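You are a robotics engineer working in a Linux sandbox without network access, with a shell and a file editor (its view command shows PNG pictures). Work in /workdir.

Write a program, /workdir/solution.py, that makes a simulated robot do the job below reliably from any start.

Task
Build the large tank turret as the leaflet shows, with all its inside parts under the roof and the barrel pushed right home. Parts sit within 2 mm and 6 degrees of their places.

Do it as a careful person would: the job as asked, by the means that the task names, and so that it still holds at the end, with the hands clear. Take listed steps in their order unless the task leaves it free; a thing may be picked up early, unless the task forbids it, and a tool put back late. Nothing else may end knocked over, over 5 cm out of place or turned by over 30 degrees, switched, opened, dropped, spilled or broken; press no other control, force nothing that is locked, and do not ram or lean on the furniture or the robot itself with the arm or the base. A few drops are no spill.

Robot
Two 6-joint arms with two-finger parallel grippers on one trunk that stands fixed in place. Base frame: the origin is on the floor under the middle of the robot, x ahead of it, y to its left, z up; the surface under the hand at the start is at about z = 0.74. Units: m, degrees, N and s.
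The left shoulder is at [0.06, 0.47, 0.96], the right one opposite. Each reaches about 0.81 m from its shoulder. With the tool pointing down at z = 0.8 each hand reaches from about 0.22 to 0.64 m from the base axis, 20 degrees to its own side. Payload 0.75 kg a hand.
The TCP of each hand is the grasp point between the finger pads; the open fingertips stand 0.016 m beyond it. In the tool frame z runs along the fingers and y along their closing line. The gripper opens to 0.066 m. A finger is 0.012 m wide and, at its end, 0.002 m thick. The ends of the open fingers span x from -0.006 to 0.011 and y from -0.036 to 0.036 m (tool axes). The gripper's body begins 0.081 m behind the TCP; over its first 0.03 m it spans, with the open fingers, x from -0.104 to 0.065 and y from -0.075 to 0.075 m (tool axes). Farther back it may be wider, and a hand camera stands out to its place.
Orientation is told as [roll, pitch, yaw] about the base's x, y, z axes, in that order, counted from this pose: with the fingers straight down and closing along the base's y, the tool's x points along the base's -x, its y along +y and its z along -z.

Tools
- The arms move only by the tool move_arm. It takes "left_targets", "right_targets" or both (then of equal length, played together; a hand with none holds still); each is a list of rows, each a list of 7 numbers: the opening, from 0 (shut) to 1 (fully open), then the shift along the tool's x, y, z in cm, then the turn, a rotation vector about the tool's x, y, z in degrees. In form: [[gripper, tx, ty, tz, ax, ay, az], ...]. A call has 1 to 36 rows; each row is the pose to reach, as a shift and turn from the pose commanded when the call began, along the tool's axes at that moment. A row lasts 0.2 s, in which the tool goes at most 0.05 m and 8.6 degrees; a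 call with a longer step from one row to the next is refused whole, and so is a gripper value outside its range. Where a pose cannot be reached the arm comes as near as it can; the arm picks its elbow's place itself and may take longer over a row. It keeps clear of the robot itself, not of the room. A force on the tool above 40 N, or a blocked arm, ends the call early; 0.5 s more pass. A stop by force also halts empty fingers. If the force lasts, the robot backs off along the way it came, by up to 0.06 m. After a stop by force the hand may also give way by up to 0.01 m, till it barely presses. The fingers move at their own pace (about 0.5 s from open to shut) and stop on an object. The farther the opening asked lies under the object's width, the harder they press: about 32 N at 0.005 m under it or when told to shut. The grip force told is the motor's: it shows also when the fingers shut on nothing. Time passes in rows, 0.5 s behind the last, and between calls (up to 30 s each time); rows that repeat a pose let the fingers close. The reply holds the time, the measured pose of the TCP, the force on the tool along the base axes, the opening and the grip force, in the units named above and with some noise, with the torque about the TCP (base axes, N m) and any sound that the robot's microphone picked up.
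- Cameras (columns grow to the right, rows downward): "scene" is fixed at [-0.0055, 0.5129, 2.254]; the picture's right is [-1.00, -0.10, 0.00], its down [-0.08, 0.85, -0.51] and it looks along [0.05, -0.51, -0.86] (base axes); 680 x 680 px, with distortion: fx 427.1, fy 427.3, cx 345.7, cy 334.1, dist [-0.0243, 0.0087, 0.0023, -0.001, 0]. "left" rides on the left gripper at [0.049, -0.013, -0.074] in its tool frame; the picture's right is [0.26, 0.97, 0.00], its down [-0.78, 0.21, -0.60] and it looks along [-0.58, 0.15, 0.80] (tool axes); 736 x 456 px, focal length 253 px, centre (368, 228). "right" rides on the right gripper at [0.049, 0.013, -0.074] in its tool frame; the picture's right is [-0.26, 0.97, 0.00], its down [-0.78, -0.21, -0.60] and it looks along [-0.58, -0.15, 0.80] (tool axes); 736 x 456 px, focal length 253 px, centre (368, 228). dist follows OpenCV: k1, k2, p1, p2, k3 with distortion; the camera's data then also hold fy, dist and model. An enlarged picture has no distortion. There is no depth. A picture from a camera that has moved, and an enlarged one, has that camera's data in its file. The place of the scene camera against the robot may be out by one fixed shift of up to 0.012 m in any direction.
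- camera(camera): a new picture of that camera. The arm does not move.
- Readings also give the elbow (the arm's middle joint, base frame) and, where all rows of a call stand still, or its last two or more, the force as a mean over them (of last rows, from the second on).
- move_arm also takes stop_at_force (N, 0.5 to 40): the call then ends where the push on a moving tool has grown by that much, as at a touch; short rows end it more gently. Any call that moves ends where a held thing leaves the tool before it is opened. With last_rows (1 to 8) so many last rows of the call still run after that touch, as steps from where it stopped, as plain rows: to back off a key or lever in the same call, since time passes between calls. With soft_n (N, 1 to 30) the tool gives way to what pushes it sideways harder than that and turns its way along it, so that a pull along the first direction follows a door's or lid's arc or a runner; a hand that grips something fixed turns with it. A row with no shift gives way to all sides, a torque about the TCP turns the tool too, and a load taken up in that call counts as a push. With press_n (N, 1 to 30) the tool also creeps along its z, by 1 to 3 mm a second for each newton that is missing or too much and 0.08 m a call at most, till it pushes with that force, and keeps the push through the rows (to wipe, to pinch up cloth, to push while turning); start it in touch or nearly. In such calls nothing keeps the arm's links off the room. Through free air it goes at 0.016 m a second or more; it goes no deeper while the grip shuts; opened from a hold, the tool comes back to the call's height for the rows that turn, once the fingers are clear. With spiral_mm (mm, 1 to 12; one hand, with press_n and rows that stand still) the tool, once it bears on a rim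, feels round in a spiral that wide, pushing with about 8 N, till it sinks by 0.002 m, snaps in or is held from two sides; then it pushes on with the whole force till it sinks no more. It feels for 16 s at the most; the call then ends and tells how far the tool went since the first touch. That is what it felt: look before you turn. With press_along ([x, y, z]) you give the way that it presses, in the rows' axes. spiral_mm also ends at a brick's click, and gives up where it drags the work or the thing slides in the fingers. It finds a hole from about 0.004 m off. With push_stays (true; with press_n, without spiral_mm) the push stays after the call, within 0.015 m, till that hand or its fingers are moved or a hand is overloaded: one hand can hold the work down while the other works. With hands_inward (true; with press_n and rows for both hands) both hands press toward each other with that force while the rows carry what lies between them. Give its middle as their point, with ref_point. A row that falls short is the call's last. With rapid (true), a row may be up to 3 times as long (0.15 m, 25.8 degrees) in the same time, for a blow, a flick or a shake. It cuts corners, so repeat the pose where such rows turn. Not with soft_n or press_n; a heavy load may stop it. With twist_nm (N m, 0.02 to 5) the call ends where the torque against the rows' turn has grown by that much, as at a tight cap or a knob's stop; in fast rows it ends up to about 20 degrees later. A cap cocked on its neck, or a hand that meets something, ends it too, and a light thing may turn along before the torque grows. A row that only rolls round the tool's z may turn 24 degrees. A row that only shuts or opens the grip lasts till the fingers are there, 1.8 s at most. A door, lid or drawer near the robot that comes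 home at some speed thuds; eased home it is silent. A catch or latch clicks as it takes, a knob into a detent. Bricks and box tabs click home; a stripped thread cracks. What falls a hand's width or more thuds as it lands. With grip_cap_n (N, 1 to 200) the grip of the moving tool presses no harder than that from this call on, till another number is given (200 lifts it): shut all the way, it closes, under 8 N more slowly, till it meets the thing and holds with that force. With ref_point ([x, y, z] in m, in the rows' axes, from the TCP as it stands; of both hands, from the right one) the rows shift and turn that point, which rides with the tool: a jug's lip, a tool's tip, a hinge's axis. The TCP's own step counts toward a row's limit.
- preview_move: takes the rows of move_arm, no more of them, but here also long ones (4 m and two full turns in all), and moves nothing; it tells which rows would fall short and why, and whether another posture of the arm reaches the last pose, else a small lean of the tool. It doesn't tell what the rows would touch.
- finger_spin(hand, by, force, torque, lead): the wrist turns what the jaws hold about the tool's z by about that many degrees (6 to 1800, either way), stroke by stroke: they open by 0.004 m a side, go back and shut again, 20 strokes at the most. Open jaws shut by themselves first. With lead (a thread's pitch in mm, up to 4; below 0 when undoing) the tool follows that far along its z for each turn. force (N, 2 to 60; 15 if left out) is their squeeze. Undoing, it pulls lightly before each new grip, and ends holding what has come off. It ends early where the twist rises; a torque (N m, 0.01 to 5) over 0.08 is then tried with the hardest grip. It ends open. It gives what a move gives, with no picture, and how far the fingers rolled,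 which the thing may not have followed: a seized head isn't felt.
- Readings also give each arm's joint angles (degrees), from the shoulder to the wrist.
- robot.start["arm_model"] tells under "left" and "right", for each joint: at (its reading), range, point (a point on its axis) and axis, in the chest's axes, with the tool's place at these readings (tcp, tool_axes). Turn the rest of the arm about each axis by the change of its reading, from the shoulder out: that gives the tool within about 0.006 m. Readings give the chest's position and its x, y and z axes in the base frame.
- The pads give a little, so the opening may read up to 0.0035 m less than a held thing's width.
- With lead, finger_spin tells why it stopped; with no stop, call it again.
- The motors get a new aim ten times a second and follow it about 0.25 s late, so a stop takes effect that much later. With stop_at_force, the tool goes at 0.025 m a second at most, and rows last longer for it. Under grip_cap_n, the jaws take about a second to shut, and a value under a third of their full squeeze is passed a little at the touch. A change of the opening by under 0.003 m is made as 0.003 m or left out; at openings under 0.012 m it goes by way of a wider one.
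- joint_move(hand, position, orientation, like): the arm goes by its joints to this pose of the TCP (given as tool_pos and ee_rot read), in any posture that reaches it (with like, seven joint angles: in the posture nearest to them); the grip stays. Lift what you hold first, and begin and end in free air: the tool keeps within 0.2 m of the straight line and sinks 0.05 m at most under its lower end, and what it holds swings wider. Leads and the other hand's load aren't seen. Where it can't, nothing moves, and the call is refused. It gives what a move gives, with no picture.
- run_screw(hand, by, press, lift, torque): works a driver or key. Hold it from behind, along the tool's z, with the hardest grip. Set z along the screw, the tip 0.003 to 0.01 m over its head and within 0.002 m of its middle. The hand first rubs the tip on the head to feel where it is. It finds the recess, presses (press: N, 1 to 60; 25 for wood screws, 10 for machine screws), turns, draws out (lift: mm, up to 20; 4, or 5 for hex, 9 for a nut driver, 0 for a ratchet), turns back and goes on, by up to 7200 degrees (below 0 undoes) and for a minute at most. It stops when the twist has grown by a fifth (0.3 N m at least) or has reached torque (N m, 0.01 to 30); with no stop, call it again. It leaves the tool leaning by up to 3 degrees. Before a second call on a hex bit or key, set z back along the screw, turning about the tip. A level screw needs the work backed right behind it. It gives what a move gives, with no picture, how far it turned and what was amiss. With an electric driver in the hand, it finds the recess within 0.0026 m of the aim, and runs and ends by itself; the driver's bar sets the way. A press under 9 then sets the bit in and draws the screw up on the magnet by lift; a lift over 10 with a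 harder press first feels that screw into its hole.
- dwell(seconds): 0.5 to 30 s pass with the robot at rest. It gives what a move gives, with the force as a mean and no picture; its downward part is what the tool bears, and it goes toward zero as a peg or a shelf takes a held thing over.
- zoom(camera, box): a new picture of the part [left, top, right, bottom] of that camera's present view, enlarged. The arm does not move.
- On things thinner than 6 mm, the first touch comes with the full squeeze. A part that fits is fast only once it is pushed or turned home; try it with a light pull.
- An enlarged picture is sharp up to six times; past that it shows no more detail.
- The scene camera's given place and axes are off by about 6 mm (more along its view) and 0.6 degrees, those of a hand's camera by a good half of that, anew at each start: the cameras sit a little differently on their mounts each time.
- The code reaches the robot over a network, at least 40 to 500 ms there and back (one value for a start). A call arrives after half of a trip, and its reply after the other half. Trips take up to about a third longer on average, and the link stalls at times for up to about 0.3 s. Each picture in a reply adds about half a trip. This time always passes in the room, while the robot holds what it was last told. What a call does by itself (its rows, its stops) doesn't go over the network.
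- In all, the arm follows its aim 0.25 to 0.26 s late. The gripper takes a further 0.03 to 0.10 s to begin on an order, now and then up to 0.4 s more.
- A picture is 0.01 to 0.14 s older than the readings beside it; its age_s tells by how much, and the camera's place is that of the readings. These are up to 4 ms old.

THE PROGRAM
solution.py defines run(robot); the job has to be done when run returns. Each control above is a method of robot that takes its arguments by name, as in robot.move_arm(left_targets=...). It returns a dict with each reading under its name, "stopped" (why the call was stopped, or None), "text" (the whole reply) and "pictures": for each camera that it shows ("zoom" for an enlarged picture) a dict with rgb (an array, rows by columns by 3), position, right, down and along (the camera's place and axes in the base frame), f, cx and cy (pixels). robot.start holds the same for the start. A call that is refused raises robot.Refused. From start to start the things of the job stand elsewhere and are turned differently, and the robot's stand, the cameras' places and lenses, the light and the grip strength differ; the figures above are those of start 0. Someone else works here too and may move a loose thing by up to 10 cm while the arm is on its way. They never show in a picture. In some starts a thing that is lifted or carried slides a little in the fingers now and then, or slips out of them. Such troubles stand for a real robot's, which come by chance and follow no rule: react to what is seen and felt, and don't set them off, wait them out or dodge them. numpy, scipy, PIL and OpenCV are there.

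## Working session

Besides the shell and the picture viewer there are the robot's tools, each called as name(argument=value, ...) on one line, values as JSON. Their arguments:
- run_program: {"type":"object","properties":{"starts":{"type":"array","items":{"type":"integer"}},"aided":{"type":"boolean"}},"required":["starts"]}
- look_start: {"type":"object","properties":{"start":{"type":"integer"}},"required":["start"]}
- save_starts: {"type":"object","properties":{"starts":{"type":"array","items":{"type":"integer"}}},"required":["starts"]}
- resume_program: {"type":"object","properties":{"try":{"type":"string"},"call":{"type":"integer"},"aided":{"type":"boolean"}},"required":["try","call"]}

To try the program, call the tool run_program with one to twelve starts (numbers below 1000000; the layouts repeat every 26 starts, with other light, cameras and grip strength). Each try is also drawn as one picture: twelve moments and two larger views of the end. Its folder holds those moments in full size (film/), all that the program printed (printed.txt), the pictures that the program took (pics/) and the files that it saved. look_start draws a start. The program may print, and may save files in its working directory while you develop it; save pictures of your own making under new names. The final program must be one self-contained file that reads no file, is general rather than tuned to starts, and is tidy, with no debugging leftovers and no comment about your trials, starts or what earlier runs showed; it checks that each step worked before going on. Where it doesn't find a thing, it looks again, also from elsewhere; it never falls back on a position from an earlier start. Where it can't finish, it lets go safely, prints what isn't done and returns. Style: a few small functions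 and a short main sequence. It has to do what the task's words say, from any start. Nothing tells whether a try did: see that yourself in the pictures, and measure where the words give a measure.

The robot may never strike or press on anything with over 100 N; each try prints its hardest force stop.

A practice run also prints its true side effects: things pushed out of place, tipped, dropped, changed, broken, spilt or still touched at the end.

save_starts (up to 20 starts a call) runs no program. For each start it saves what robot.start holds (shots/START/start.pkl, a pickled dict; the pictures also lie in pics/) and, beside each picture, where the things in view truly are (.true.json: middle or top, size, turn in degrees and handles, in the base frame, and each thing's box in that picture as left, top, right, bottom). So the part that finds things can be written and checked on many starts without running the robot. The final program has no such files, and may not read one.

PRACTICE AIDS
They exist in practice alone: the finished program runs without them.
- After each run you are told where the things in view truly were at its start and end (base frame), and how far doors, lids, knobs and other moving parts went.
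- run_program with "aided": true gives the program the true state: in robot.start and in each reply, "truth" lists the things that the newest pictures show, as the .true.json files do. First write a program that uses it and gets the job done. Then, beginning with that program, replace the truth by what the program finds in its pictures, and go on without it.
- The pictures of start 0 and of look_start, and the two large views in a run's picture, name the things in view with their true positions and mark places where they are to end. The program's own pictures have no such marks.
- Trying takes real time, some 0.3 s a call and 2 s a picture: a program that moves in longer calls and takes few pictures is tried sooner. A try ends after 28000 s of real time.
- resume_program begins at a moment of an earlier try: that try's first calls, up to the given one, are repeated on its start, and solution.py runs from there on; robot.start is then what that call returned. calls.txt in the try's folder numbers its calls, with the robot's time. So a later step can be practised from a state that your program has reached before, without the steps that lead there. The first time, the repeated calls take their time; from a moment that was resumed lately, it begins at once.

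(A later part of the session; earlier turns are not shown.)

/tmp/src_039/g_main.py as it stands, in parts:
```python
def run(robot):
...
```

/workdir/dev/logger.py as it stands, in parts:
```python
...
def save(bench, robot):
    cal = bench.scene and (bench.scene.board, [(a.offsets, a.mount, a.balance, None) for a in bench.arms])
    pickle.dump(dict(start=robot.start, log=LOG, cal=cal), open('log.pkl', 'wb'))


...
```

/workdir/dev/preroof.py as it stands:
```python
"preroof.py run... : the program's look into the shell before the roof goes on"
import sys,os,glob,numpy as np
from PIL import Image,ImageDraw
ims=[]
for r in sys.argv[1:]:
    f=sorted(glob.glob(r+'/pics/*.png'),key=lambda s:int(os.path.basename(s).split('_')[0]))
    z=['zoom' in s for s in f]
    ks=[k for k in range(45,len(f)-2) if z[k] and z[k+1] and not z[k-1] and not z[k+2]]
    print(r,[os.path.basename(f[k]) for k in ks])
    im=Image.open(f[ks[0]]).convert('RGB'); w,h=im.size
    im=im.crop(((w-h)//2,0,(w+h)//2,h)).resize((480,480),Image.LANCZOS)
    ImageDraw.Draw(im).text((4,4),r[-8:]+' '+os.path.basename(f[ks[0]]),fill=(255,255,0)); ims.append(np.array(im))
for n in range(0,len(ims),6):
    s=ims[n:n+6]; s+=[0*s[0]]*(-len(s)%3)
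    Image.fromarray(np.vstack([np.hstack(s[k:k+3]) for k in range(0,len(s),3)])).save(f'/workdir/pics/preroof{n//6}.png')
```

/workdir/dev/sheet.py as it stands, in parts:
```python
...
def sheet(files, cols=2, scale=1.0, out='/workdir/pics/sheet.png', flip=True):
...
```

View /workdir/pics/preroof0.png

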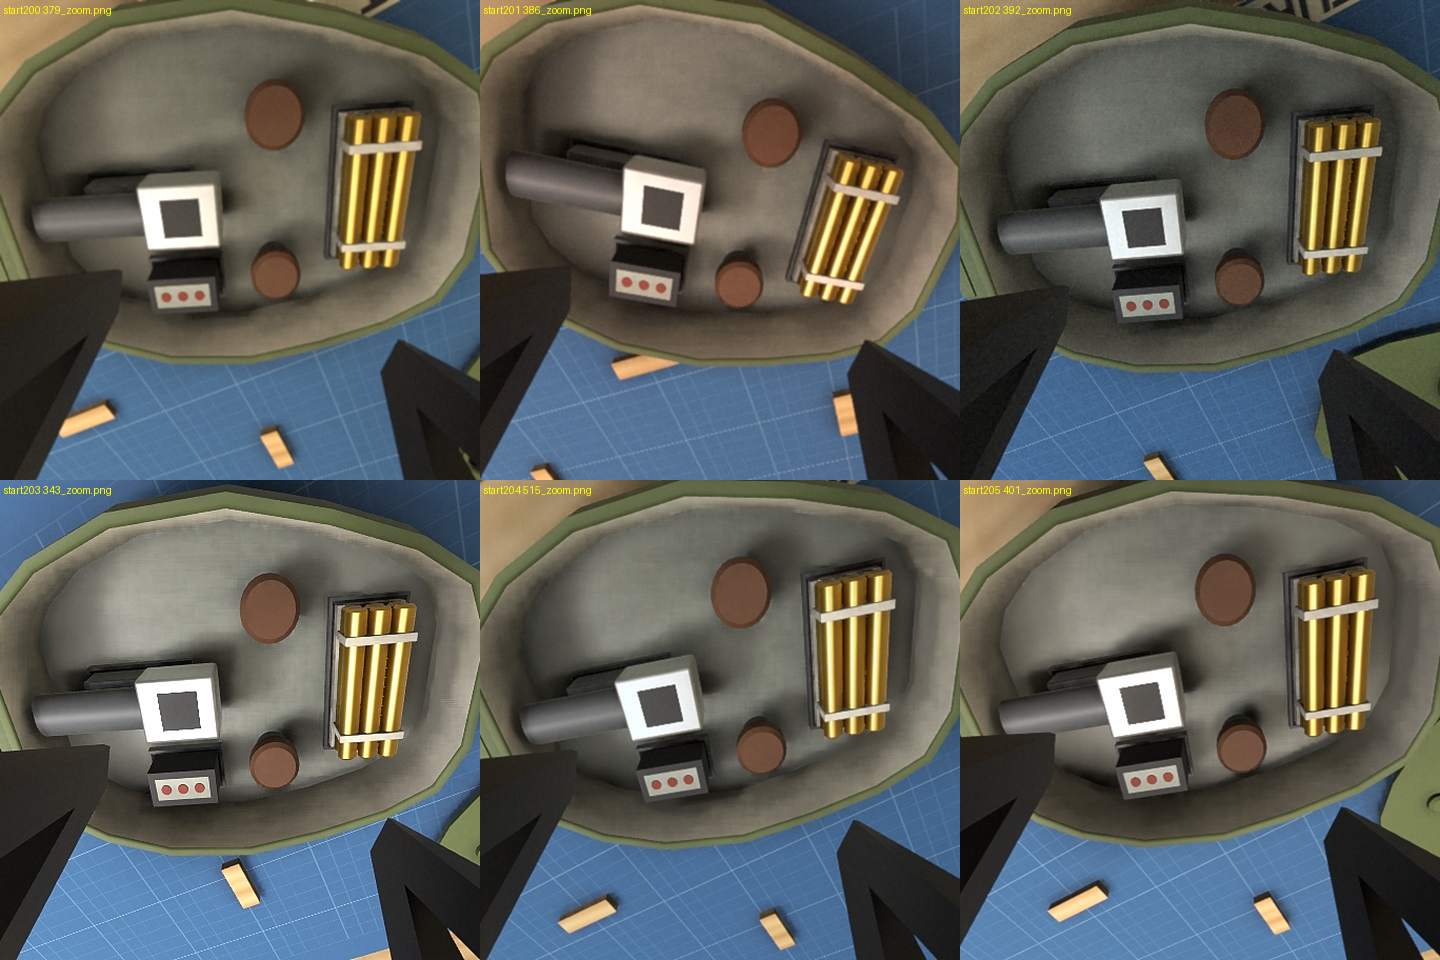

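View /workdir/pics/preroof1.png

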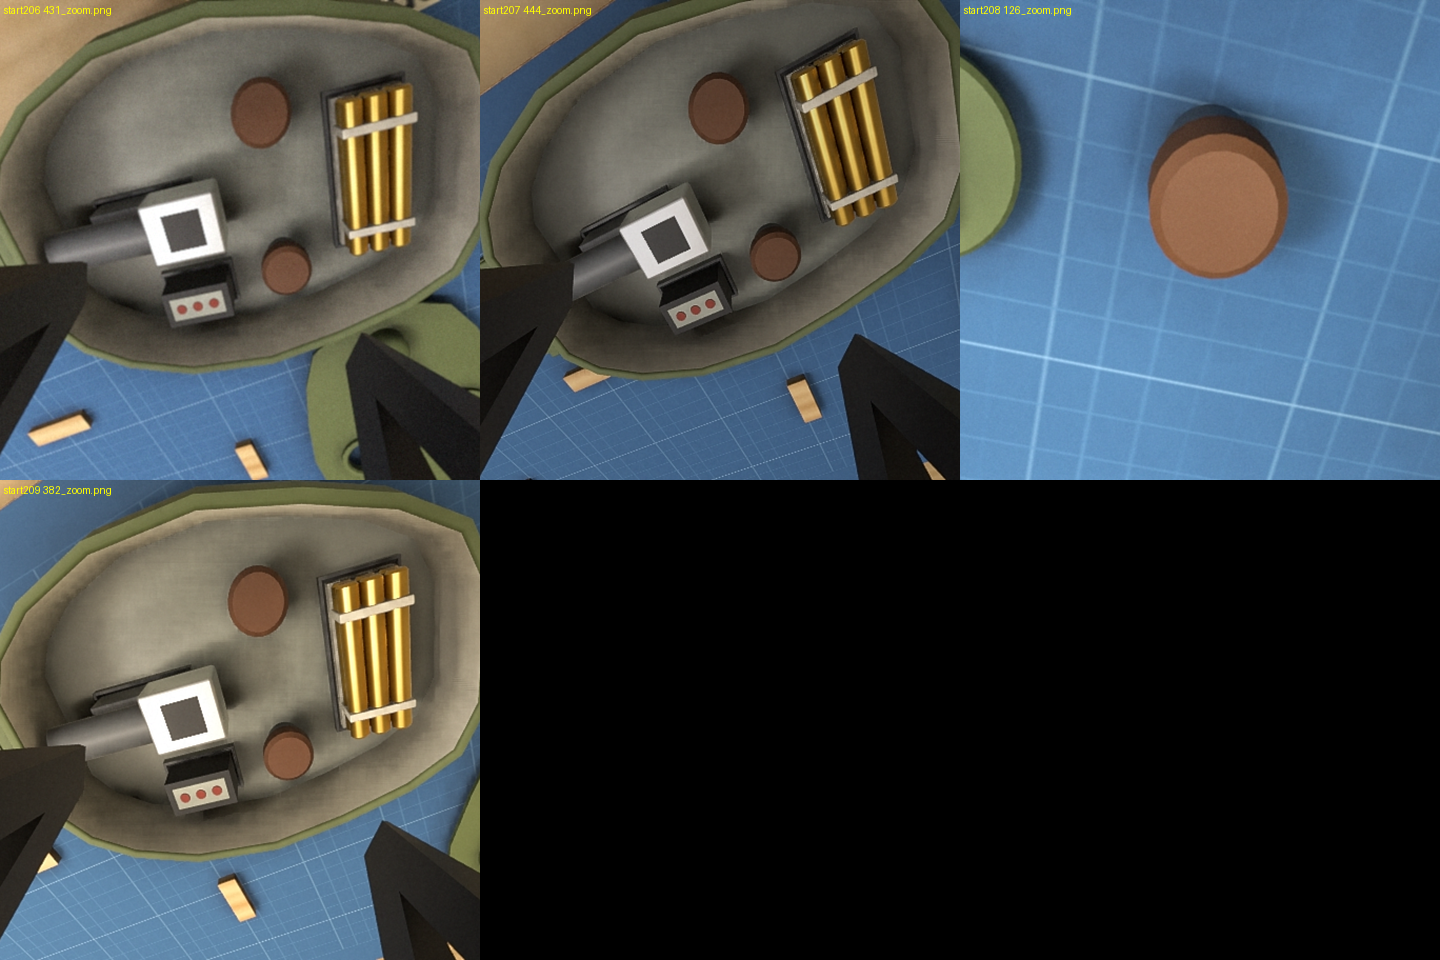

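```bash
cd /workdir; for s in 200 204 208; do echo $s; ls runs/047_start$s/pics | grep png | sed 's/.png//' | tr '\n' ' '; echo; done; grep -c . runs/047_start204/calls.txt; grep -n joint_move runs/047_start20[048]/calls.txt
```

```text
200
000_left 000_right 000_scene 005_left 007_left 009_left 012_left 014_left 017_left 020_left 024_right 026_right 028_right 031_right 033_right 036_right 039_right 044_zoom 047_zoom 051_zoom 056_zoom 060_zoom 063_zoom 065_zoom 069_zoom 073_zoom 076_zoom 080_zoom 083_zoom 086_zoom 092_left 097_left 111_zoom 117_left 122_left 136_zoom 142_left 147_left 150_left 167_left 170_zoom 179_left 185_left 188_left 203_left 205_zoom 213_left 217_left 221_left 234_left 238_zoom 247_right 251_right 261_zoom 268_left 271_left 274_left 286_left 288_zoom 295_left 300_left 303_left 315_left 320_zoom 333_right 339_right 349_zoom 356_left 360_left 363_left 376_left 379_zoom 381_zoom 387_left 391_left 393_left 409_zoom 413_zoom 420_right 425_right 434_zoom 441_left 446_left 448_left 456_left 460_zoom 466_left 468_left 470_left 473_left 475_left 477_left 479_left 482_right 484_right 486_right 488_right 490_right 492_right 494_right 496_zoom 498_zoom 506_right 510_right 521_zoom 532_left 537_left 540_left 549_left 554_zoom 562_right 566_right 576_zoom 585_left 589_left 592_left 602_left 606_zoom 613_right 619_zoom 621_zoom 624_zoom 626_zoom 666_zoom 
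204
000_left 000_right 000_scene 005_left 007_left 009_left 012_left 015_left 017_left 020_left 024_right 026_right 028_right 031_right 034_right 036_right 039_right 043_zoom 046_zoom 050_zoom 053_zoom 056_zoom 059_zoom 062_zoom 066_zoom 070_zoom 074_zoom 077_zoom 080_zoom 083_zoom 092_left 096_left 108_zoom 127_zoom 129_zoom 137_left 141_left 155_zoom 165_left 169_left 181_zoom 191_left 196_left 200_left 210_left 212_zoom 219_left 224_left 227_left 245_left 248_zoom 259_left 263_left 265_left 282_left 284_zoom 294_left 299_left 307_left 329_left 332_zoom 343_left 347_left 359_zoom 367_right 371_right 385_zoom 396_right 400_right 413_zoom 425_left 429_left 434_left 452_left 456_zoom 466_right 470_right 481_zoom 489_left 493_left 497_left 513_left 515_zoom 517_zoom 525_left 529_left 531_left 549_zoom 553_zoom 561_right 565_right 576_zoom 584_left 589_left 592_left 608_left 612_zoom 621_right 625_right 637_zoom 645_left 649_left 653_left 665_left 670_zoom 678_right 682_right 693_zoom 700_left 705_left 708_left 723_left 727_zoom 733_right 738_zoom 741_zoom 744_zoom 746_zoom 790_zoom 
208
000_left 000_right 000_scene 005_left 007_left 009_left 012_left 015_left 017_left 020_left 024_right 026_right 028_right 031_right 033_right 036_right 039_right 044_zoom 047_zoom 051_zoom 054_zoom 057_zoom 060_zoom 063_zoom 067_zoom 070_zoom 074_zoom 078_zoom 082_zoom 085_zoom 087_zoom 091_zoom 094_left 096_left 098_left 100_left 102_left 105_left 107_left 110_right 113_right 115_right 117_right 119_right 121_right 124_right 126_zoom 130_zoom 136_left 141_left 151_zoom 158_left 163_left 173_zoom 181_left 186_left 200_zoom 217_left 223_left 234_zoom 241_right 245_right 256_zoom 269_left 273_left 276_left 286_left 288_zoom 295_left 299_left 303_left 318_left 323_zoom 329_left 331_left 333_left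 335_left 337_left 339_left 342_left 345_right 347_right 349_right 351_right 353_right 355_right 357_right 359_zoom 363_zoom 371_right 375_right 386_zoom 393_left 397_left 399_left 412_left 415_zoom 422_left 426_left 429_left 444_left 446_zoom 456_left 460_left 463_left 472_left 476_zoom 484_right 490_right 500_zoom 508_left 513_left 517_left 535_left 537_zoom 539_zoom 548_left 552_left 554_left 569_zoom 574_zoom 581_right 585_right 594_zoom 602_left 607_left 609_left 619_left 623_zoom 633_right 637_right 646_zoom 656_left 660_left 662_left 678_left 682_zoom 689_right 693_right 702_zoom 712_left 716_left 719_left 728_left 732_zoom 740_right 746_zoom 748_zoom 751_zoom 753_zoom 797_zoom 
735
runs/047_start200/calls.txt:1:1 2.4 s joint_move
runs/047_start200/calls.txt:2:2 4.2 s joint_move
runs/047_start200/calls.txt:415:415 934.1 s joint_move
runs/047_start200/calls.txt:417:417 940.4 s joint_move
runs/047_start200/calls.txt:614:614 1349.7 s joint_move
runs/047_start200/calls.txt:616:616 1352.0 s joint_move
runs/047_start204/calls.txt:1:1 2.3 s joint_move
runs/047_start204/calls.txt:2:2 4.1 s joint_move
runs/047_start204/calls.txt:94:94 279.0 s joint_move
runs/047_start204/calls.txt:96:96 281.6 s joint_move
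runs/047_start204/calls.txt:733:733 1675.8 s joint_move
runs/047_start204/calls.txt:735:735 1678.4 s joint_move
runs/047_start208/calls.txt:1:1 2.2 s joint_move
runs/047_start208/calls.txt:2:2 4.1 s joint_move
runs/047_start208/calls.txt:282:282 706.8 s joint_move
runs/047_start208/calls.txt:284:284 714.0 s joint_move
runs/047_start208/calls.txt:740:740 1672.9 s joint_move
runs/047_start208/calls.txt:742:742 1675.5 s joint_move
```

```bash
cd /workdir; python3 - <<'E'
from PIL import Image,ImageDraw
import numpy as np
L=[(208,'537_zoom'),(208,'323_zoom'),(208,'359_zoom'),(208,'363_zoom'),(200,'460_zoom'),(200,'496_zoom'),(200,'498_zoom'),(204,'108_zoom'),(204,'127_zoom'),(204,'129_zoom'),(208,'087_zoom'),(208,'091_zoom')]
ims=[]
for s,n in L:
    im=Image.open(f'runs/047_start{s}/pics/{n}.png').convert('RGB').resize((490,304)); ImageDraw.Draw(im).text((4,4),f'{s} {n}',fill=(255,255,0)); ims.append(np.array(im))
Image.fromarray(np.vstack([np.hstack(ims[k:k+3]) for k in range(0,12,3)])).save('pics/sheet.png')
E
```

```text
(no output)
```

View /workdir/pics/sheet.png

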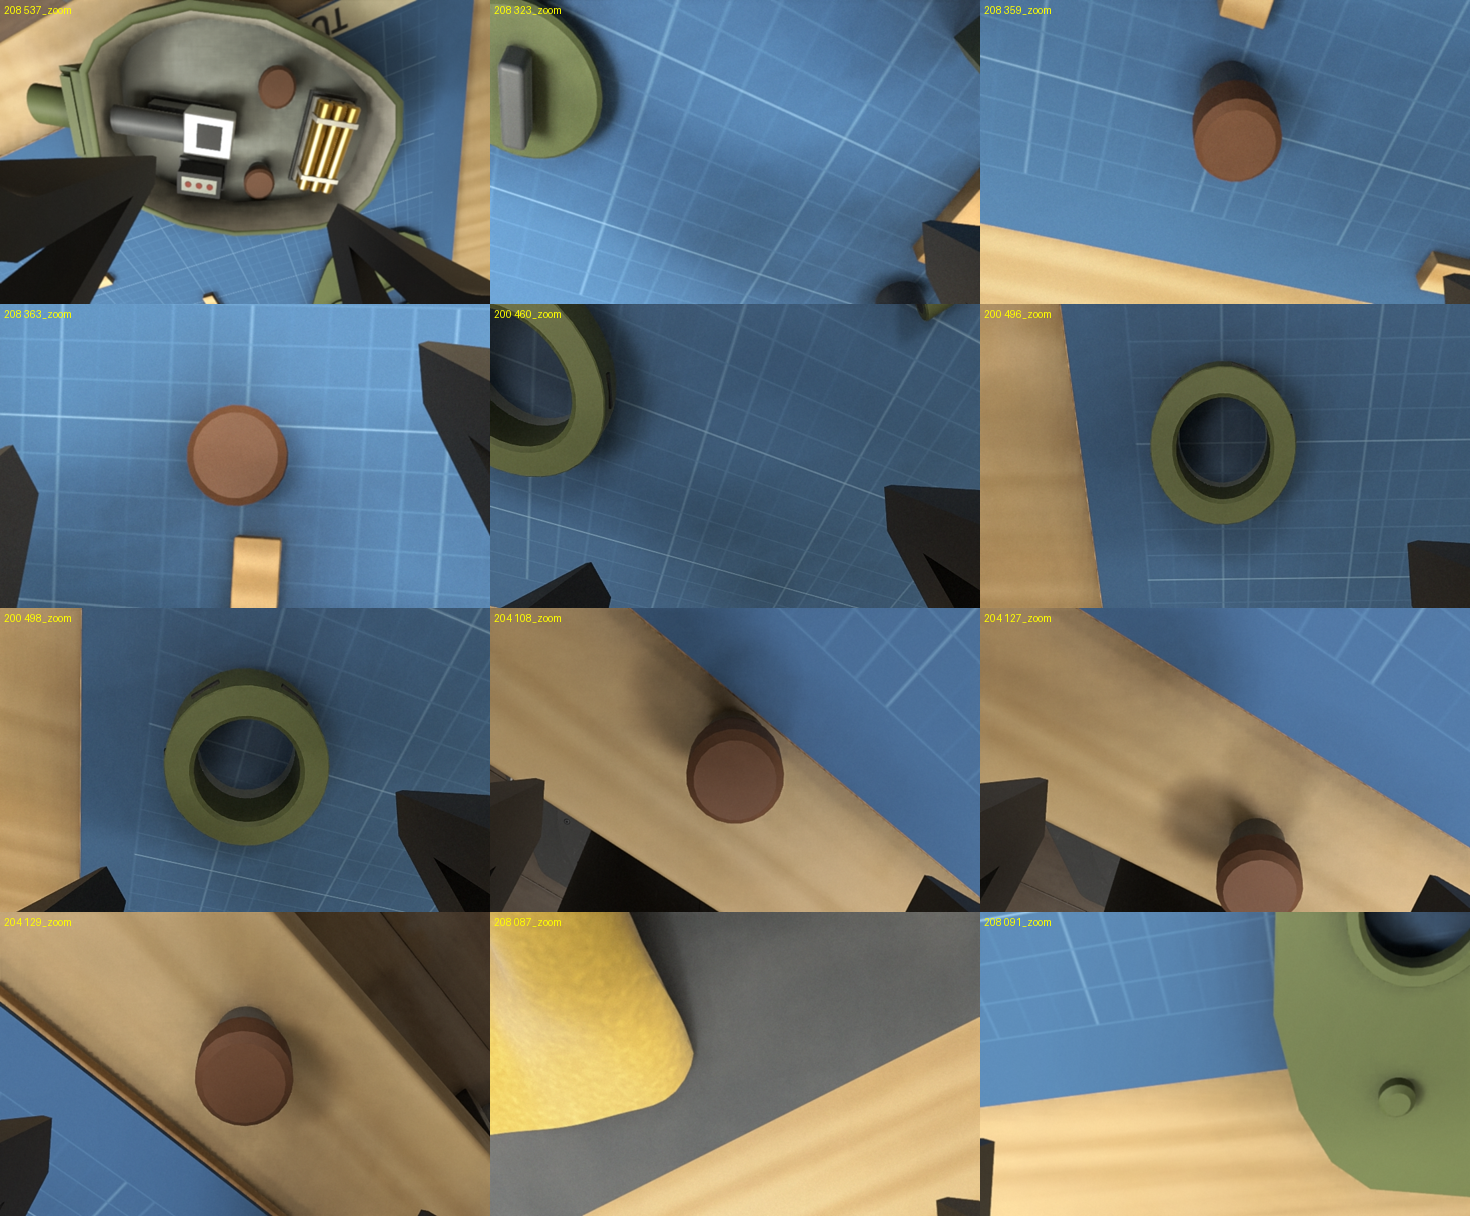

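```bash
cd /workdir; cp solution.py dev/solution_047.py; ls pics | head -80; ls start0/pics
```

```text
layouts.png
plot.png
preroof0.png
preroof1.png
rect.png
sheet.png
sheet2.png
000_left.json
000_left.png
000_right.json
000_right.png
000_scene.json
000_scene.png
```

run_program(starts=[210,211,212,213,214,215,216,217,218,219])

```text
start 210: the program ran to its end; ended at 1344 s after 604 calls; force stops 0; side effects: none; picture: runs/048_start210/film.png
truly, at the start (base frame, m): model breech middle [0.314, 0.316, 0.762], turned 142.0 degrees; model radio middle [0.436, 0.376, 0.761], turned -91.0 degrees; stowage rack middle [0.499, 0.256, 0.763], turned 156.0 degrees; round turret seat middle [0.386, 0.044, 0.761], turned -127.0 degrees; round turret seat middle [0.504, -0.14, 0.761], turned 89.0 degrees; turret roof middle [0.562, 0.389, 0.76], turned 17.0 degrees; turret cupola middle [0.53, -0.233, 0.759], turned 73.0 degrees; wide cupola hatch middle [0.46, -0.294, 0.758], turned 165.0 degrees; small roof hatch middle [0.382, -0.357, 0.755], turned 101.0 degrees; turret mantlet middle [0.556, -0.142, 0.763], turned -130.0 degrees; model barrel middle [0.339, -0.164, 0.754], turned 107.0 degrees; turret project board middle [0.485, 0.05, 0.752], turned -90.0 degrees; large turret shell middle [0.54, 0.099, 0.773], turned -90.0 degrees
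truly, at the end (base frame, m): turret roof middle [0.392, 0.212, 0.804], turned -110.0 degrees; turret cupola middle [0.418, 0.204, 0.81], turned 70.0 degrees; wide cupola hatch middle [0.417, 0.204, 0.825], turned -113.0 degrees; small roof hatch middle [0.364, 0.215, 0.808], turned -107.0 degrees; turret mantlet middle [0.355, 0.108, 0.775], turned -110.0 degrees; model barrel middle [0.319, 0.005, 0.769], turned -110.0 degrees; large turret shell middle [0.39, 0.207, 0.773], turned -110.0 degrees; duster middle [0.581, -0.612, 0.756], its own corners [[0.523, -0.676, 0.741], [0.483, -0.604, 0.743], [0.667, -0.594, 0.741], [0.647, -0.681, 0.741]], 27% lying open
the seat is no longer where it was
the turret is built

start 211: the program ran to its end; ended at 1334 s after 621 calls; force stops 0; side effects: none; picture: runs/048_start211/film.png
truly, at the start (base frame, m): model breech middle [0.441, 0.353, 0.766], turned -99.0 degrees; model radio middle [0.631, 0.194, 0.761], turned 58.0 degrees; stowage rack middle [0.327, 0.108, 0.761], turned -73.0 degrees; round turret seat middle [0.441, 0.091, 0.761], turned -50.0 degrees; round turret seat middle [0.435, 0.047, 0.761], turned -13.0 degrees; turret roof middle [0.566, 0.35, 0.76], turned -116.0 degrees; turret cupola middle [0.517, -0.288, 0.759], turned 120.0 degrees; wide cupola hatch middle [0.512, -0.358, 0.758], turned 96.0 degrees; small roof hatch middle [0.536, -0.172, 0.757], turned -116.0 degrees; turret mantlet middle [0.577, -0.111, 0.763], turned 11.0 degrees; model barrel middle [0.349, -0.062, 0.754], turned 72.0 degrees; turret project board middle [0.485, 0.0, 0.752], turned -90.0 degrees; large turret shell middle [0.54, 0.049, 0.773], turned -90.0 degrees
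truly, at the end (base frame, m): turret roof middle [0.393, 0.207, 0.804], turned -109.0 degrees; turret cupola middle [0.419, 0.2, 0.81], turned 71.0 degrees; wide cupola hatch middle [0.419, 0.2, 0.825], turned 27.0 degrees; small roof hatch middle [0.365, 0.21, 0.808], turned 72.0 degrees; turret mantlet middle [0.358, 0.102, 0.775], turned -109.0 degrees; model barrel middle [0.322, -0.002, 0.768], turned -109.0 degrees; large turret shell middle [0.391, 0.202, 0.773], turned -109.0 degrees
the turret is built

start 212: the program ran to its end; ended at 1462 s after 655 calls; force stops 0; side effects: none; picture: runs/048_start212/film.png
truly, at the start (base frame, m): model breech middle [0.326, 0.286, 0.766], turned 61.0 degrees; model radio middle [0.276, 0.007, 0.753], turned -91.0 degrees; stowage rack middle [0.504, -0.178, 0.763], turned 132.0 degrees; round turret seat middle [0.292, -0.043, 0.761], turned -179.0 degrees; round turret seat middle [0.388, 0.101, 0.761], turned -139.0 degrees; turret roof middle [0.461, 0.241, 0.76], turned -88.0 degrees; turret cupola middle [0.49, -0.363, 0.759], turned 14.0 degrees; wide cupola hatch middle [0.368, -0.483, 0.75], turned -1.0 degrees; small roof hatch middle [0.286, -0.412, 0.757], turned -19.0 degrees; turret mantlet middle [0.369, -0.219, 0.763], turned 0.0 degrees; model barrel middle [0.323, -0.213, 0.764], turned -90.0 degrees; large turret shell middle [0.49, -0.001, 0.773], turned -90.0 degrees; turret project board middle [0.435, -0.05, 0.752], turned -90.0 degrees; turret leaflet middle [0.759, 0.071, 0.873], turned -101.0 degrees
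truly, at the end (base frame, m): turret roof middle [0.348, 0.149, 0.804], turned -91.0 degrees; turret cupola middle [0.374, 0.149, 0.81], turned 29.0 degrees; wide cupola hatch middle [0.374, 0.149, 0.825], turned 84.0 degrees; small roof hatch middle [0.32, 0.143, 0.808], turned 90.0 degrees; turret mantlet middle [0.347, 0.039, 0.775], turned -91.0 degrees; model barrel middle [0.346, -0.071, 0.769], turned -91.0 degrees; large turret shell middle [0.348, 0.144, 0.773], turned -91.0 degrees; turret project board middle [0.435, -0.05, 0.752], turned -90.0 degrees
the turret is built

start 213: the program ran to its end; ended at 1627 s after 741 calls; force stops 0; side effects: none; picture: runs/048_start213/film.png
truly, at the start (base frame, m): model breech middle [0.352, 0.376, 0.766], turned -109.0 degrees; model radio middle [0.445, 0.271, 0.761], turned 24.0 degrees; stowage rack middle [0.304, 0.187, 0.753], turned 8.0 degrees; round turret seat middle [0.427, 0.499, 0.756], turned 106.0 degrees; round turret seat middle [0.387, 0.098, 0.761], turned 105.0 degrees; turret roof middle [0.554, 0.422, 0.76], turned -118.0 degrees; turret cupola middle [0.51, -0.317, 0.759], turned 172.0 degrees; wide cupola hatch middle [0.527, -0.213, 0.758], turned -158.0 degrees; small roof hatch middle [0.325, -0.229, 0.754], turned 31.0 degrees; turret mantlet middle [0.556, -0.052, 0.763], turned 121.0 degrees; model barrel middle [0.403, -0.143, 0.754], turned -171.0 degrees; turret project board middle [0.485, 0.05, 0.752], turned -90.0 degrees; large turret shell middle [0.54, 0.099, 0.773], turned -90.0 degrees
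truly, at the end (base frame, m): turret roof middle [0.422, 0.221, 0.804], turned -109.0 degrees; turret cupola middle [0.448, 0.214, 0.81], turned -169.0 degrees; wide cupola hatch middle [0.447, 0.214, 0.825], turned -75.0 degrees; small roof hatch middle [0.394, 0.224, 0.808], turned -109.0 degrees; turret mantlet middle [0.386, 0.117, 0.775], turned -109.0 degrees; model barrel middle [0.349, 0.014, 0.768], turned -110.0 degrees; large turret shell middle [0.421, 0.216, 0.773], turned -109.0 degrees; duster middle [0.581, -0.612, 0.756], its own corners [[0.523, -0.676, 0.741], [0.483, -0.604, 0.743], [0.667, -0.594, 0.741], [0.647, -0.681, 0.741]], 27% lying open
the wide hatch is no longer where it was
the turret is built

start 214: the program ran to its end; ended at 1323 s after 603 calls; force stops 0; side effects: none; picture: runs/048_start214/film.png
truly, at the start (base frame, m): model breech middle [0.463, 0.39, 0.766], turned -153.0 degrees; model radio middle [0.436, 0.443, 0.761], turned 178.0 degrees; stowage rack middle [0.67, 0.255, 0.763], turned -68.0 degrees; round turret seat middle [0.369, 0.036, 0.75], turned -74.0 degrees; round turret seat middle [0.609, 0.251, 0.761], turned 153.0 degrees; turret roof middle [0.625, 0.406, 0.76], turned 67.0 degrees; turret cupola middle [0.562, -0.205, 0.759], turned 86.0 degrees; wide cupola hatch middle [0.546, -0.343, 0.758], turned -151.0 degrees; small roof hatch middle [0.448, -0.32, 0.757], turned 149.0 degrees; turret mantlet middle [0.495, -0.042, 0.763], turned -25.0 degrees; model barrel middle [0.423, -0.113, 0.764], turned -90.0 degrees; large turret shell middle [0.59, 0.099, 0.773], turned -90.0 degrees; turret project board middle [0.535, 0.05, 0.752], turned -90.0 degrees
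truly, at the end (base frame, m): turret roof middle [0.452, 0.211, 0.804], turned -120.0 degrees; turret cupola middle [0.476, 0.199, 0.81], turned 60.0 degrees; wide cupola hatch middle [0.476, 0.199, 0.825], turned 174.0 degrees; small roof hatch middle [0.425, 0.219, 0.808], turned -120.0 degrees; turret mantlet middle [0.396, 0.116, 0.775], turned -120.0 degrees; model barrel middle [0.34, 0.022, 0.769], turned -120.0 degrees; large turret shell middle [0.449, 0.206, 0.773], turned -120.0 degrees
the left arm was stopped: stopped in row 4 (left hand): the held thing left the tool; the commanded pose is now the measured one
the turret is built

start 215: the program ran to its end; ended at 1514 s after 648 calls; force stops 0; side effects: none; picture: runs/048_start215/film.png
truly, at the start (base frame, m): model breech middle [0.356, 0.299, 0.766], turned 45.0 degrees; model radio middle [0.578, 0.187, 0.761], turned -127.0 degrees; stowage rack middle [0.336, 0.006, 0.763], turned 148.0 degrees; round turret seat middle [0.437, -0.051, 0.761], turned 55.0 degrees; round turret seat middle [0.342, -0.169, 0.761], turned -90.0 degrees; turret roof middle [0.611, 0.361, 0.758], turned 104.0 degrees; turret cupola middle [0.519, -0.26, 0.759], turned 17.0 degrees; wide cupola hatch middle [0.524, -0.358, 0.758], turned 169.0 degrees; small roof hatch middle [0.564, -0.199, 0.757], turned -90.0 degrees; turret mantlet middle [0.544, -0.107, 0.763], turned 152.0 degrees; model barrel middle [0.373, -0.163, 0.764], turned -90.0 degrees; turret project board middle [0.485, 0.0, 0.752], turned -90.0 degrees; large turret shell middle [0.54, 0.049, 0.773], turned -90.0 degrees
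truly, at the end (base frame, m): turret roof middle [0.416, 0.209, 0.804], turned -109.0 degrees; turret cupola middle [0.443, 0.202, 0.81], turned 71.0 degrees; wide cupola hatch middle [0.442, 0.202, 0.825], turned 100.0 degrees; small roof hatch middle [0.388, 0.213, 0.808], turned 72.0 degrees; turret mantlet middle [0.381, 0.105, 0.775], turned -109.0 degrees; model barrel middle [0.345, 0.002, 0.768], turned -109.0 degrees; large turret shell middle [0.415, 0.205, 0.773], turned -109.0 degrees
the radio is no longer where it was
the turret is built

start 216: the program ran to its end; ended at 1328 s after 620 calls; force stops 0; side effects: none; picture: runs/048_start216/film.png
truly, at the start (base frame, m): model breech middle [0.42, 0.387, 0.766], turned 140.0 degrees; model radio middle [0.627, 0.181, 0.761], turned -68.0 degrees; stowage rack middle [0.573, -0.143, 0.763], turned -50.0 degrees; round turret seat middle [0.485, -0.161, 0.761], turned 150.0 degrees; round turret seat middle [0.438, 0.185, 0.761], turned -100.0 degrees; turret roof middle [0.563, 0.328, 0.76], turned -173.0 degrees; turret cupola middle [0.508, -0.265, 0.759], turned 101.0 degrees; wide cupola hatch middle [0.491, -0.398, 0.758], turned 167.0 degrees; small roof hatch middle [0.427, -0.054, 0.757], turned -42.0 degrees; turret mantlet middle [0.388, 0.002, 0.763], turned 1.0 degrees; model barrel middle [0.342, -0.089, 0.754], turned 90.0 degrees; large turret shell middle [0.54, 0.049, 0.773], turned -90.0 degrees; turret project board middle [0.485, 0.0, 0.752], turned -90.0 degrees
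truly, at the end (base frame, m): turret roof middle [0.39, 0.219, 0.804], turned -109.0 degrees; turret cupola middle [0.416, 0.212, 0.81], turned -169.0 degrees; wide cupola hatch middle [0.416, 0.212, 0.825], turned -75.0 degrees; small roof hatch middle [0.362, 0.223, 0.808], turned 71.0 degrees; turret mantlet middle [0.354, 0.116, 0.775], turned -109.0 degrees; model barrel middle [0.318, 0.012, 0.769], turned -109.0 degrees; large turret shell middle [0.389, 0.215, 0.773], turned -109.0 degrees
the turret is built

start 217: the program ran to its end; ended at 1449 s after 618 calls; force stops 0; side effects: none; picture: runs/048_start217/film.png
truly, at the start (base frame, m): model breech middle [0.372, 0.294, 0.766], turned 75.0 degrees; model radio middle [0.375, 0.375, 0.761], turned 5.0 degrees; stowage rack middle [0.317, -0.106, 0.76], turned 101.0 degrees; round turret seat middle [0.436, 0.062, 0.761], turned 61.0 degrees; round turret seat middle [0.41, -0.028, 0.761], turned 85.0 degrees; turret roof middle [0.52, 0.327, 0.76], turned -70.0 degrees; turret cupola middle [0.477, -0.234, 0.759], turned 7.0 degrees; wide cupola hatch middle [0.477, -0.438, 0.75], turned 130.0 degrees; small roof hatch middle [0.419, -0.148, 0.758], turned -99.0 degrees; turret mantlet middle [0.514, -0.173, 0.763], turned -161.0 degrees; model barrel middle [0.373, -0.163, 0.764], turned -90.0 degrees; turret project board middle [0.485, 0.0, 0.752], turned -90.0 degrees; large turret shell middle [0.54, 0.049, 0.773], turned -90.0 degrees
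truly, at the end (base frame, m): turret roof middle [0.393, 0.207, 0.804], turned -109.0 degrees; turret cupola middle [0.42, 0.2, 0.81], turned 11.0 degrees; wide cupola hatch middle [0.419, 0.2, 0.825], turned -128.0 degrees; small roof hatch middle [0.365, 0.21, 0.808], turned 71.0 degrees; turret mantlet middle [0.358, 0.103, 0.775], turned -109.0 degrees; model barrel middle [0.323, -0.001, 0.769], turned -109.0 degrees; large turret shell middle [0.392, 0.202, 0.773], turned -109.0 degrees
the turret is built

start 218: the program ran to its end; ended at 1646 s after 641 calls; force stops 0; side effects: none; picture: runs/048_start218/film.png
truly, at the start (base frame, m): model breech middle [0.55, 0.249, 0.766], turned -17.0 degrees; model radio middle [0.383, 0.256, 0.761], turned 171.0 degrees; stowage rack middle [0.382, -0.132, 0.763], turned 47.0 degrees; round turret seat middle [0.358, 0.422, 0.761], turned -107.0 degrees; round turret seat middle [0.263, 0.337, 0.75], turned -96.0 degrees; turret roof middle [0.534, 0.398, 0.76], turned -105.0 degrees; turret cupola middle [0.424, -0.209, 0.759], turned 96.0 degrees; wide cupola hatch middle [0.407, -0.328, 0.758], turned -8.0 degrees; small roof hatch middle [0.276, -0.274, 0.754], turned -155.0 degrees; turret mantlet middle [0.339, -0.278, 0.763], turned 142.0 degrees; model barrel middle [0.323, -0.113, 0.764], turned -90.0 degrees; large turret shell middle [0.49, 0.099, 0.773], turned -90.0 degrees; turret project board middle [0.435, 0.05, 0.752], turned -90.0 degrees; turret leaflet middle [0.738, 0.061, 0.873], turned -96.0 degrees
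truly, at the end (base frame, m): turret roof middle [0.352, 0.2, 0.804], turned -99.0 degrees; turret cupola middle [0.379, 0.198, 0.81], turned -39.0 degrees; wide cupola hatch middle [0.378, 0.198, 0.825], turned -128.0 degrees; small roof hatch middle [0.324, 0.198, 0.808], turned 83.0 degrees; turret mantlet middle [0.336, 0.091, 0.775], turned -99.0 degrees; model barrel middle [0.319, -0.018, 0.771], turned -99.0 degrees; large turret shell middle [0.351, 0.195, 0.773], turned -99.0 degrees; duster middle [0.531, -0.612, 0.756], its own corners [[0.473, -0.676, 0.741], [0.433, -0.604, 0.743], [0.617, -0.594, 0.741], [0.597, -0.681, 0.741]], 27% lying open; turret project board middle [0.435, 0.05, 0.752], turned -90.0 degrees
the turret is built

start 219: the program ran to its end; ended at 1818 s after 737 calls; force stops 0; side effects: none; picture: runs/048_start219/film.png
truly, at the start (base frame, m): model breech middle [0.383, 0.25, 0.766], turned 140.0 degrees; model radio middle [0.461, 0.227, 0.761], turned -40.0 degrees; stowage rack middle [0.453, 0.149, 0.763], turned 8.0 degrees; round turret seat middle [0.429, 0.541, 0.761], turned -110.0 degrees; round turret seat middle [0.467, -0.003, 0.761], turned -64.0 degrees; turret roof middle [0.572, 0.49, 0.76], turned 62.0 degrees; turret cupola middle [0.475, -0.264, 0.755], turned -70.0 degrees; wide cupola hatch middle [0.585, -0.184, 0.758], turned 68.0 degrees; small roof hatch middle [0.373, -0.256, 0.75], turned -106.0 degrees; turret mantlet middle [0.362, 0.009, 0.755], turned 171.0 degrees; model barrel middle [0.423, -0.013, 0.764], turned -90.0 degrees; turret project board middle [0.535, 0.15, 0.752], turned -90.0 degrees; large turret shell middle [0.59, 0.199, 0.773], turned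 -90.0 degrees
truly, at the end (base frame, m): turret roof middle [0.438, 0.215, 0.804], turned -111.0 degrees; turret cupola middle [0.463, 0.206, 0.81], turned -53.0 degrees; wide cupola hatch middle [0.463, 0.206, 0.825], turned 152.0 degrees; small roof hatch middle [0.41, 0.219, 0.808], turned 71.0 degrees; turret mantlet middle [0.399, 0.112, 0.775], turned -111.0 degrees; model barrel middle [0.359, 0.01, 0.769], turned -111.0 degrees; large turret shell middle [0.436, 0.211, 0.773], turned -111.0 degrees; turret project board middle [0.535, 0.15, 0.752], turned -90.0 degrees; duster middle [0.631, -0.512, 0.756], its own corners [[0.573, -0.576, 0.741], [0.533, -0.504, 0.743], [0.717, -0.494, 0.741], [0.697, -0.581, 0.741]], 27% lying open
the left arm was stopped: stopped in row 6 (left hand): the held thing left the tool; the commanded pose is now the measured one
the turret is built
```

```bash
cd /workdir; python3 dev/preroof.py runs/048_*; for s in 214 219; do grep -n joint_move runs/048_start$s/calls.txt | tr '\n' ';'; echo;  ls runs/048_start$s/pics | grep png | sed 's/.png//' | tr '\n' ' '; echo; done
cat > dev/lastpic.py <<'E'
"lastpic.py run... : the program's last picture"
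import sys,os,glob,numpy as np
from PIL import Image,ImageDraw
ims=[]
for r in sys.argv[1:]:
    f=sorted(glob.glob(r+'/pics/*.png'),key=lambda s:int(os.path.basename(s).split('_')[0]))
    im=Image.open(f[-1]).convert('RGB').resize((490,304),Image.LANCZOS)
    ImageDraw.Draw(im).text((4,4),r[-8:]+' '+os.path.basename(f[-1]),fill=(255,255,0)); ims.append(np.array(im))
ims+=[0*ims[0]]*(-len(ims)%3)
Image.fromarray(np.vstack([np.hstack(ims[k:k+3]) for k in range(0,len(ims),3)])).save('/workdir/pics/sheet.png')
E
python3 dev/lastpic.py runs/048_*
```

```text
runs/048_start210 ['206_zoom.png', '377_zoom.png', '405_zoom.png']
runs/048_start211 ['394_zoom.png', '423_zoom.png']
runs/048_start212 ['387_zoom.png', '418_zoom.png']
runs/048_start213 ['473_zoom.png', '504_zoom.png', '698_zoom.png']
runs/048_start214 ['358_zoom.png', '388_zoom.png', '415_zoom.png']
runs/048_start215 ['203_zoom.png', '428_zoom.png', '461_zoom.png', '626_zoom.png']
runs/048_start216 ['404_zoom.png', '433_zoom.png']
runs/048_start217 ['380_zoom.png', '415_zoom.png']
runs/048_start218 ['435_zoom.png', '464_zoom.png']
runs/048_start219 ['253_zoom.png', '461_zoom.png', '492_zoom.png']
1:1 2.1 s joint_move;2:2 4.1 s joint_move;380:380 862.6 s joint_move;382:382 865.0 s joint_move;601:601 1320.9 s joint_move;603:603 1323.2 s joint_move;
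000_left 000_right 000_scene 005_left 007_left 009_left 012_left 014_left 017_left 020_left 024_right 026_right 028_right 031_right 033_right 036_right 039_right 044_zoom 047_zoom 052_zoom 054_zoom 057_zoom 060_zoom 063_zoom 067_zoom 070_zoom 073_zoom 076_zoom 079_zoom 082_zoom 090_left 094_left 107_zoom 116_left 121_left 134_zoom 142_left 147_left 151_left 162_left 164_zoom 173_left 178_left 181_left 199_left 202_zoom 211_left 215_left 219_left 234_left 236_zoom 248_left 251_left 254_left 268_left 270_zoom 279_left 283_left 285_left 294_left 298_zoom 307_left 312_left 320_zoom 329_left 334_left 337_left 356_left 358_zoom 360_zoom 367_left 372_left 375_left 388_zoom 392_zoom 398_right 403_right 415_zoom 433_zoom 444_left 448_left 453_left 467_left 471_zoom 482_right 486_right 499_zoom 508_left 512_left 515_left 525_left 529_zoom 540_right 544_right 555_zoom 566_left 570_left 572_left 579_left 583_zoom 589_right 595_zoom 597_zoom 600_zoom 602_zoom 655_zoom 
1:1 2.1 s joint_move;2:2 4.2 s joint_move;179:179 520.2 s joint_move;181:181 523.0 s joint_move;735:735 1814.9 s joint_move;737:737 1817.8 s joint_move;
000_left 000_right 000_scene 005_left 007_left 010_left 012_left 015_left 017_left 020_left 024_right 027_right 029_right 032_right 034_right 037_right 040_right 045_zoom 048_zoom 053_zoom 056_zoom 059_zoom 062_zoom 065_zoom 069_zoom 072_zoom 075_zoom 078_zoom 080_zoom 083_zoom 096_left 101_left 110_zoom 118_left 122_left 132_zoom 139_left 144_left 153_zoom 159_left 164_left 175_zoom 183_left 188_left 201_zoom 220_left 223_left 225_left 227_left 229_left 231_left 233_left 237_right 239_right 241_right 243_right 245_right 247_right 249_right 253_zoom 255_zoom 267_left 271_left 274_left 286_left 288_zoom 297_left 303_left 306_left 319_left 321_zoom 328_left 332_left 336_left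 352_left 355_zoom 362_left 366_left 368_left 379_left 381_zoom 388_left 392_left 394_left 417_left 421_zoom 429_left 433_left 436_left 459_left 461_zoom 463_zoom 472_left 476_left 479_left 492_zoom 496_zoom 504_right 508_right 521_zoom 530_left 534_left 537_left 546_left 551_zoom 559_right 563_right 571_zoom 582_left 586_left 592_left 606_left 610_zoom 620_right 624_right 633_zoom 643_left 648_left 653_left 667_left 669_zoom 676_left 682_left 693_zoom 701_left 706_left 720_zoom 729_right 735_zoom 737_zoom 740_zoom 742_zoom 793_zoom 
```

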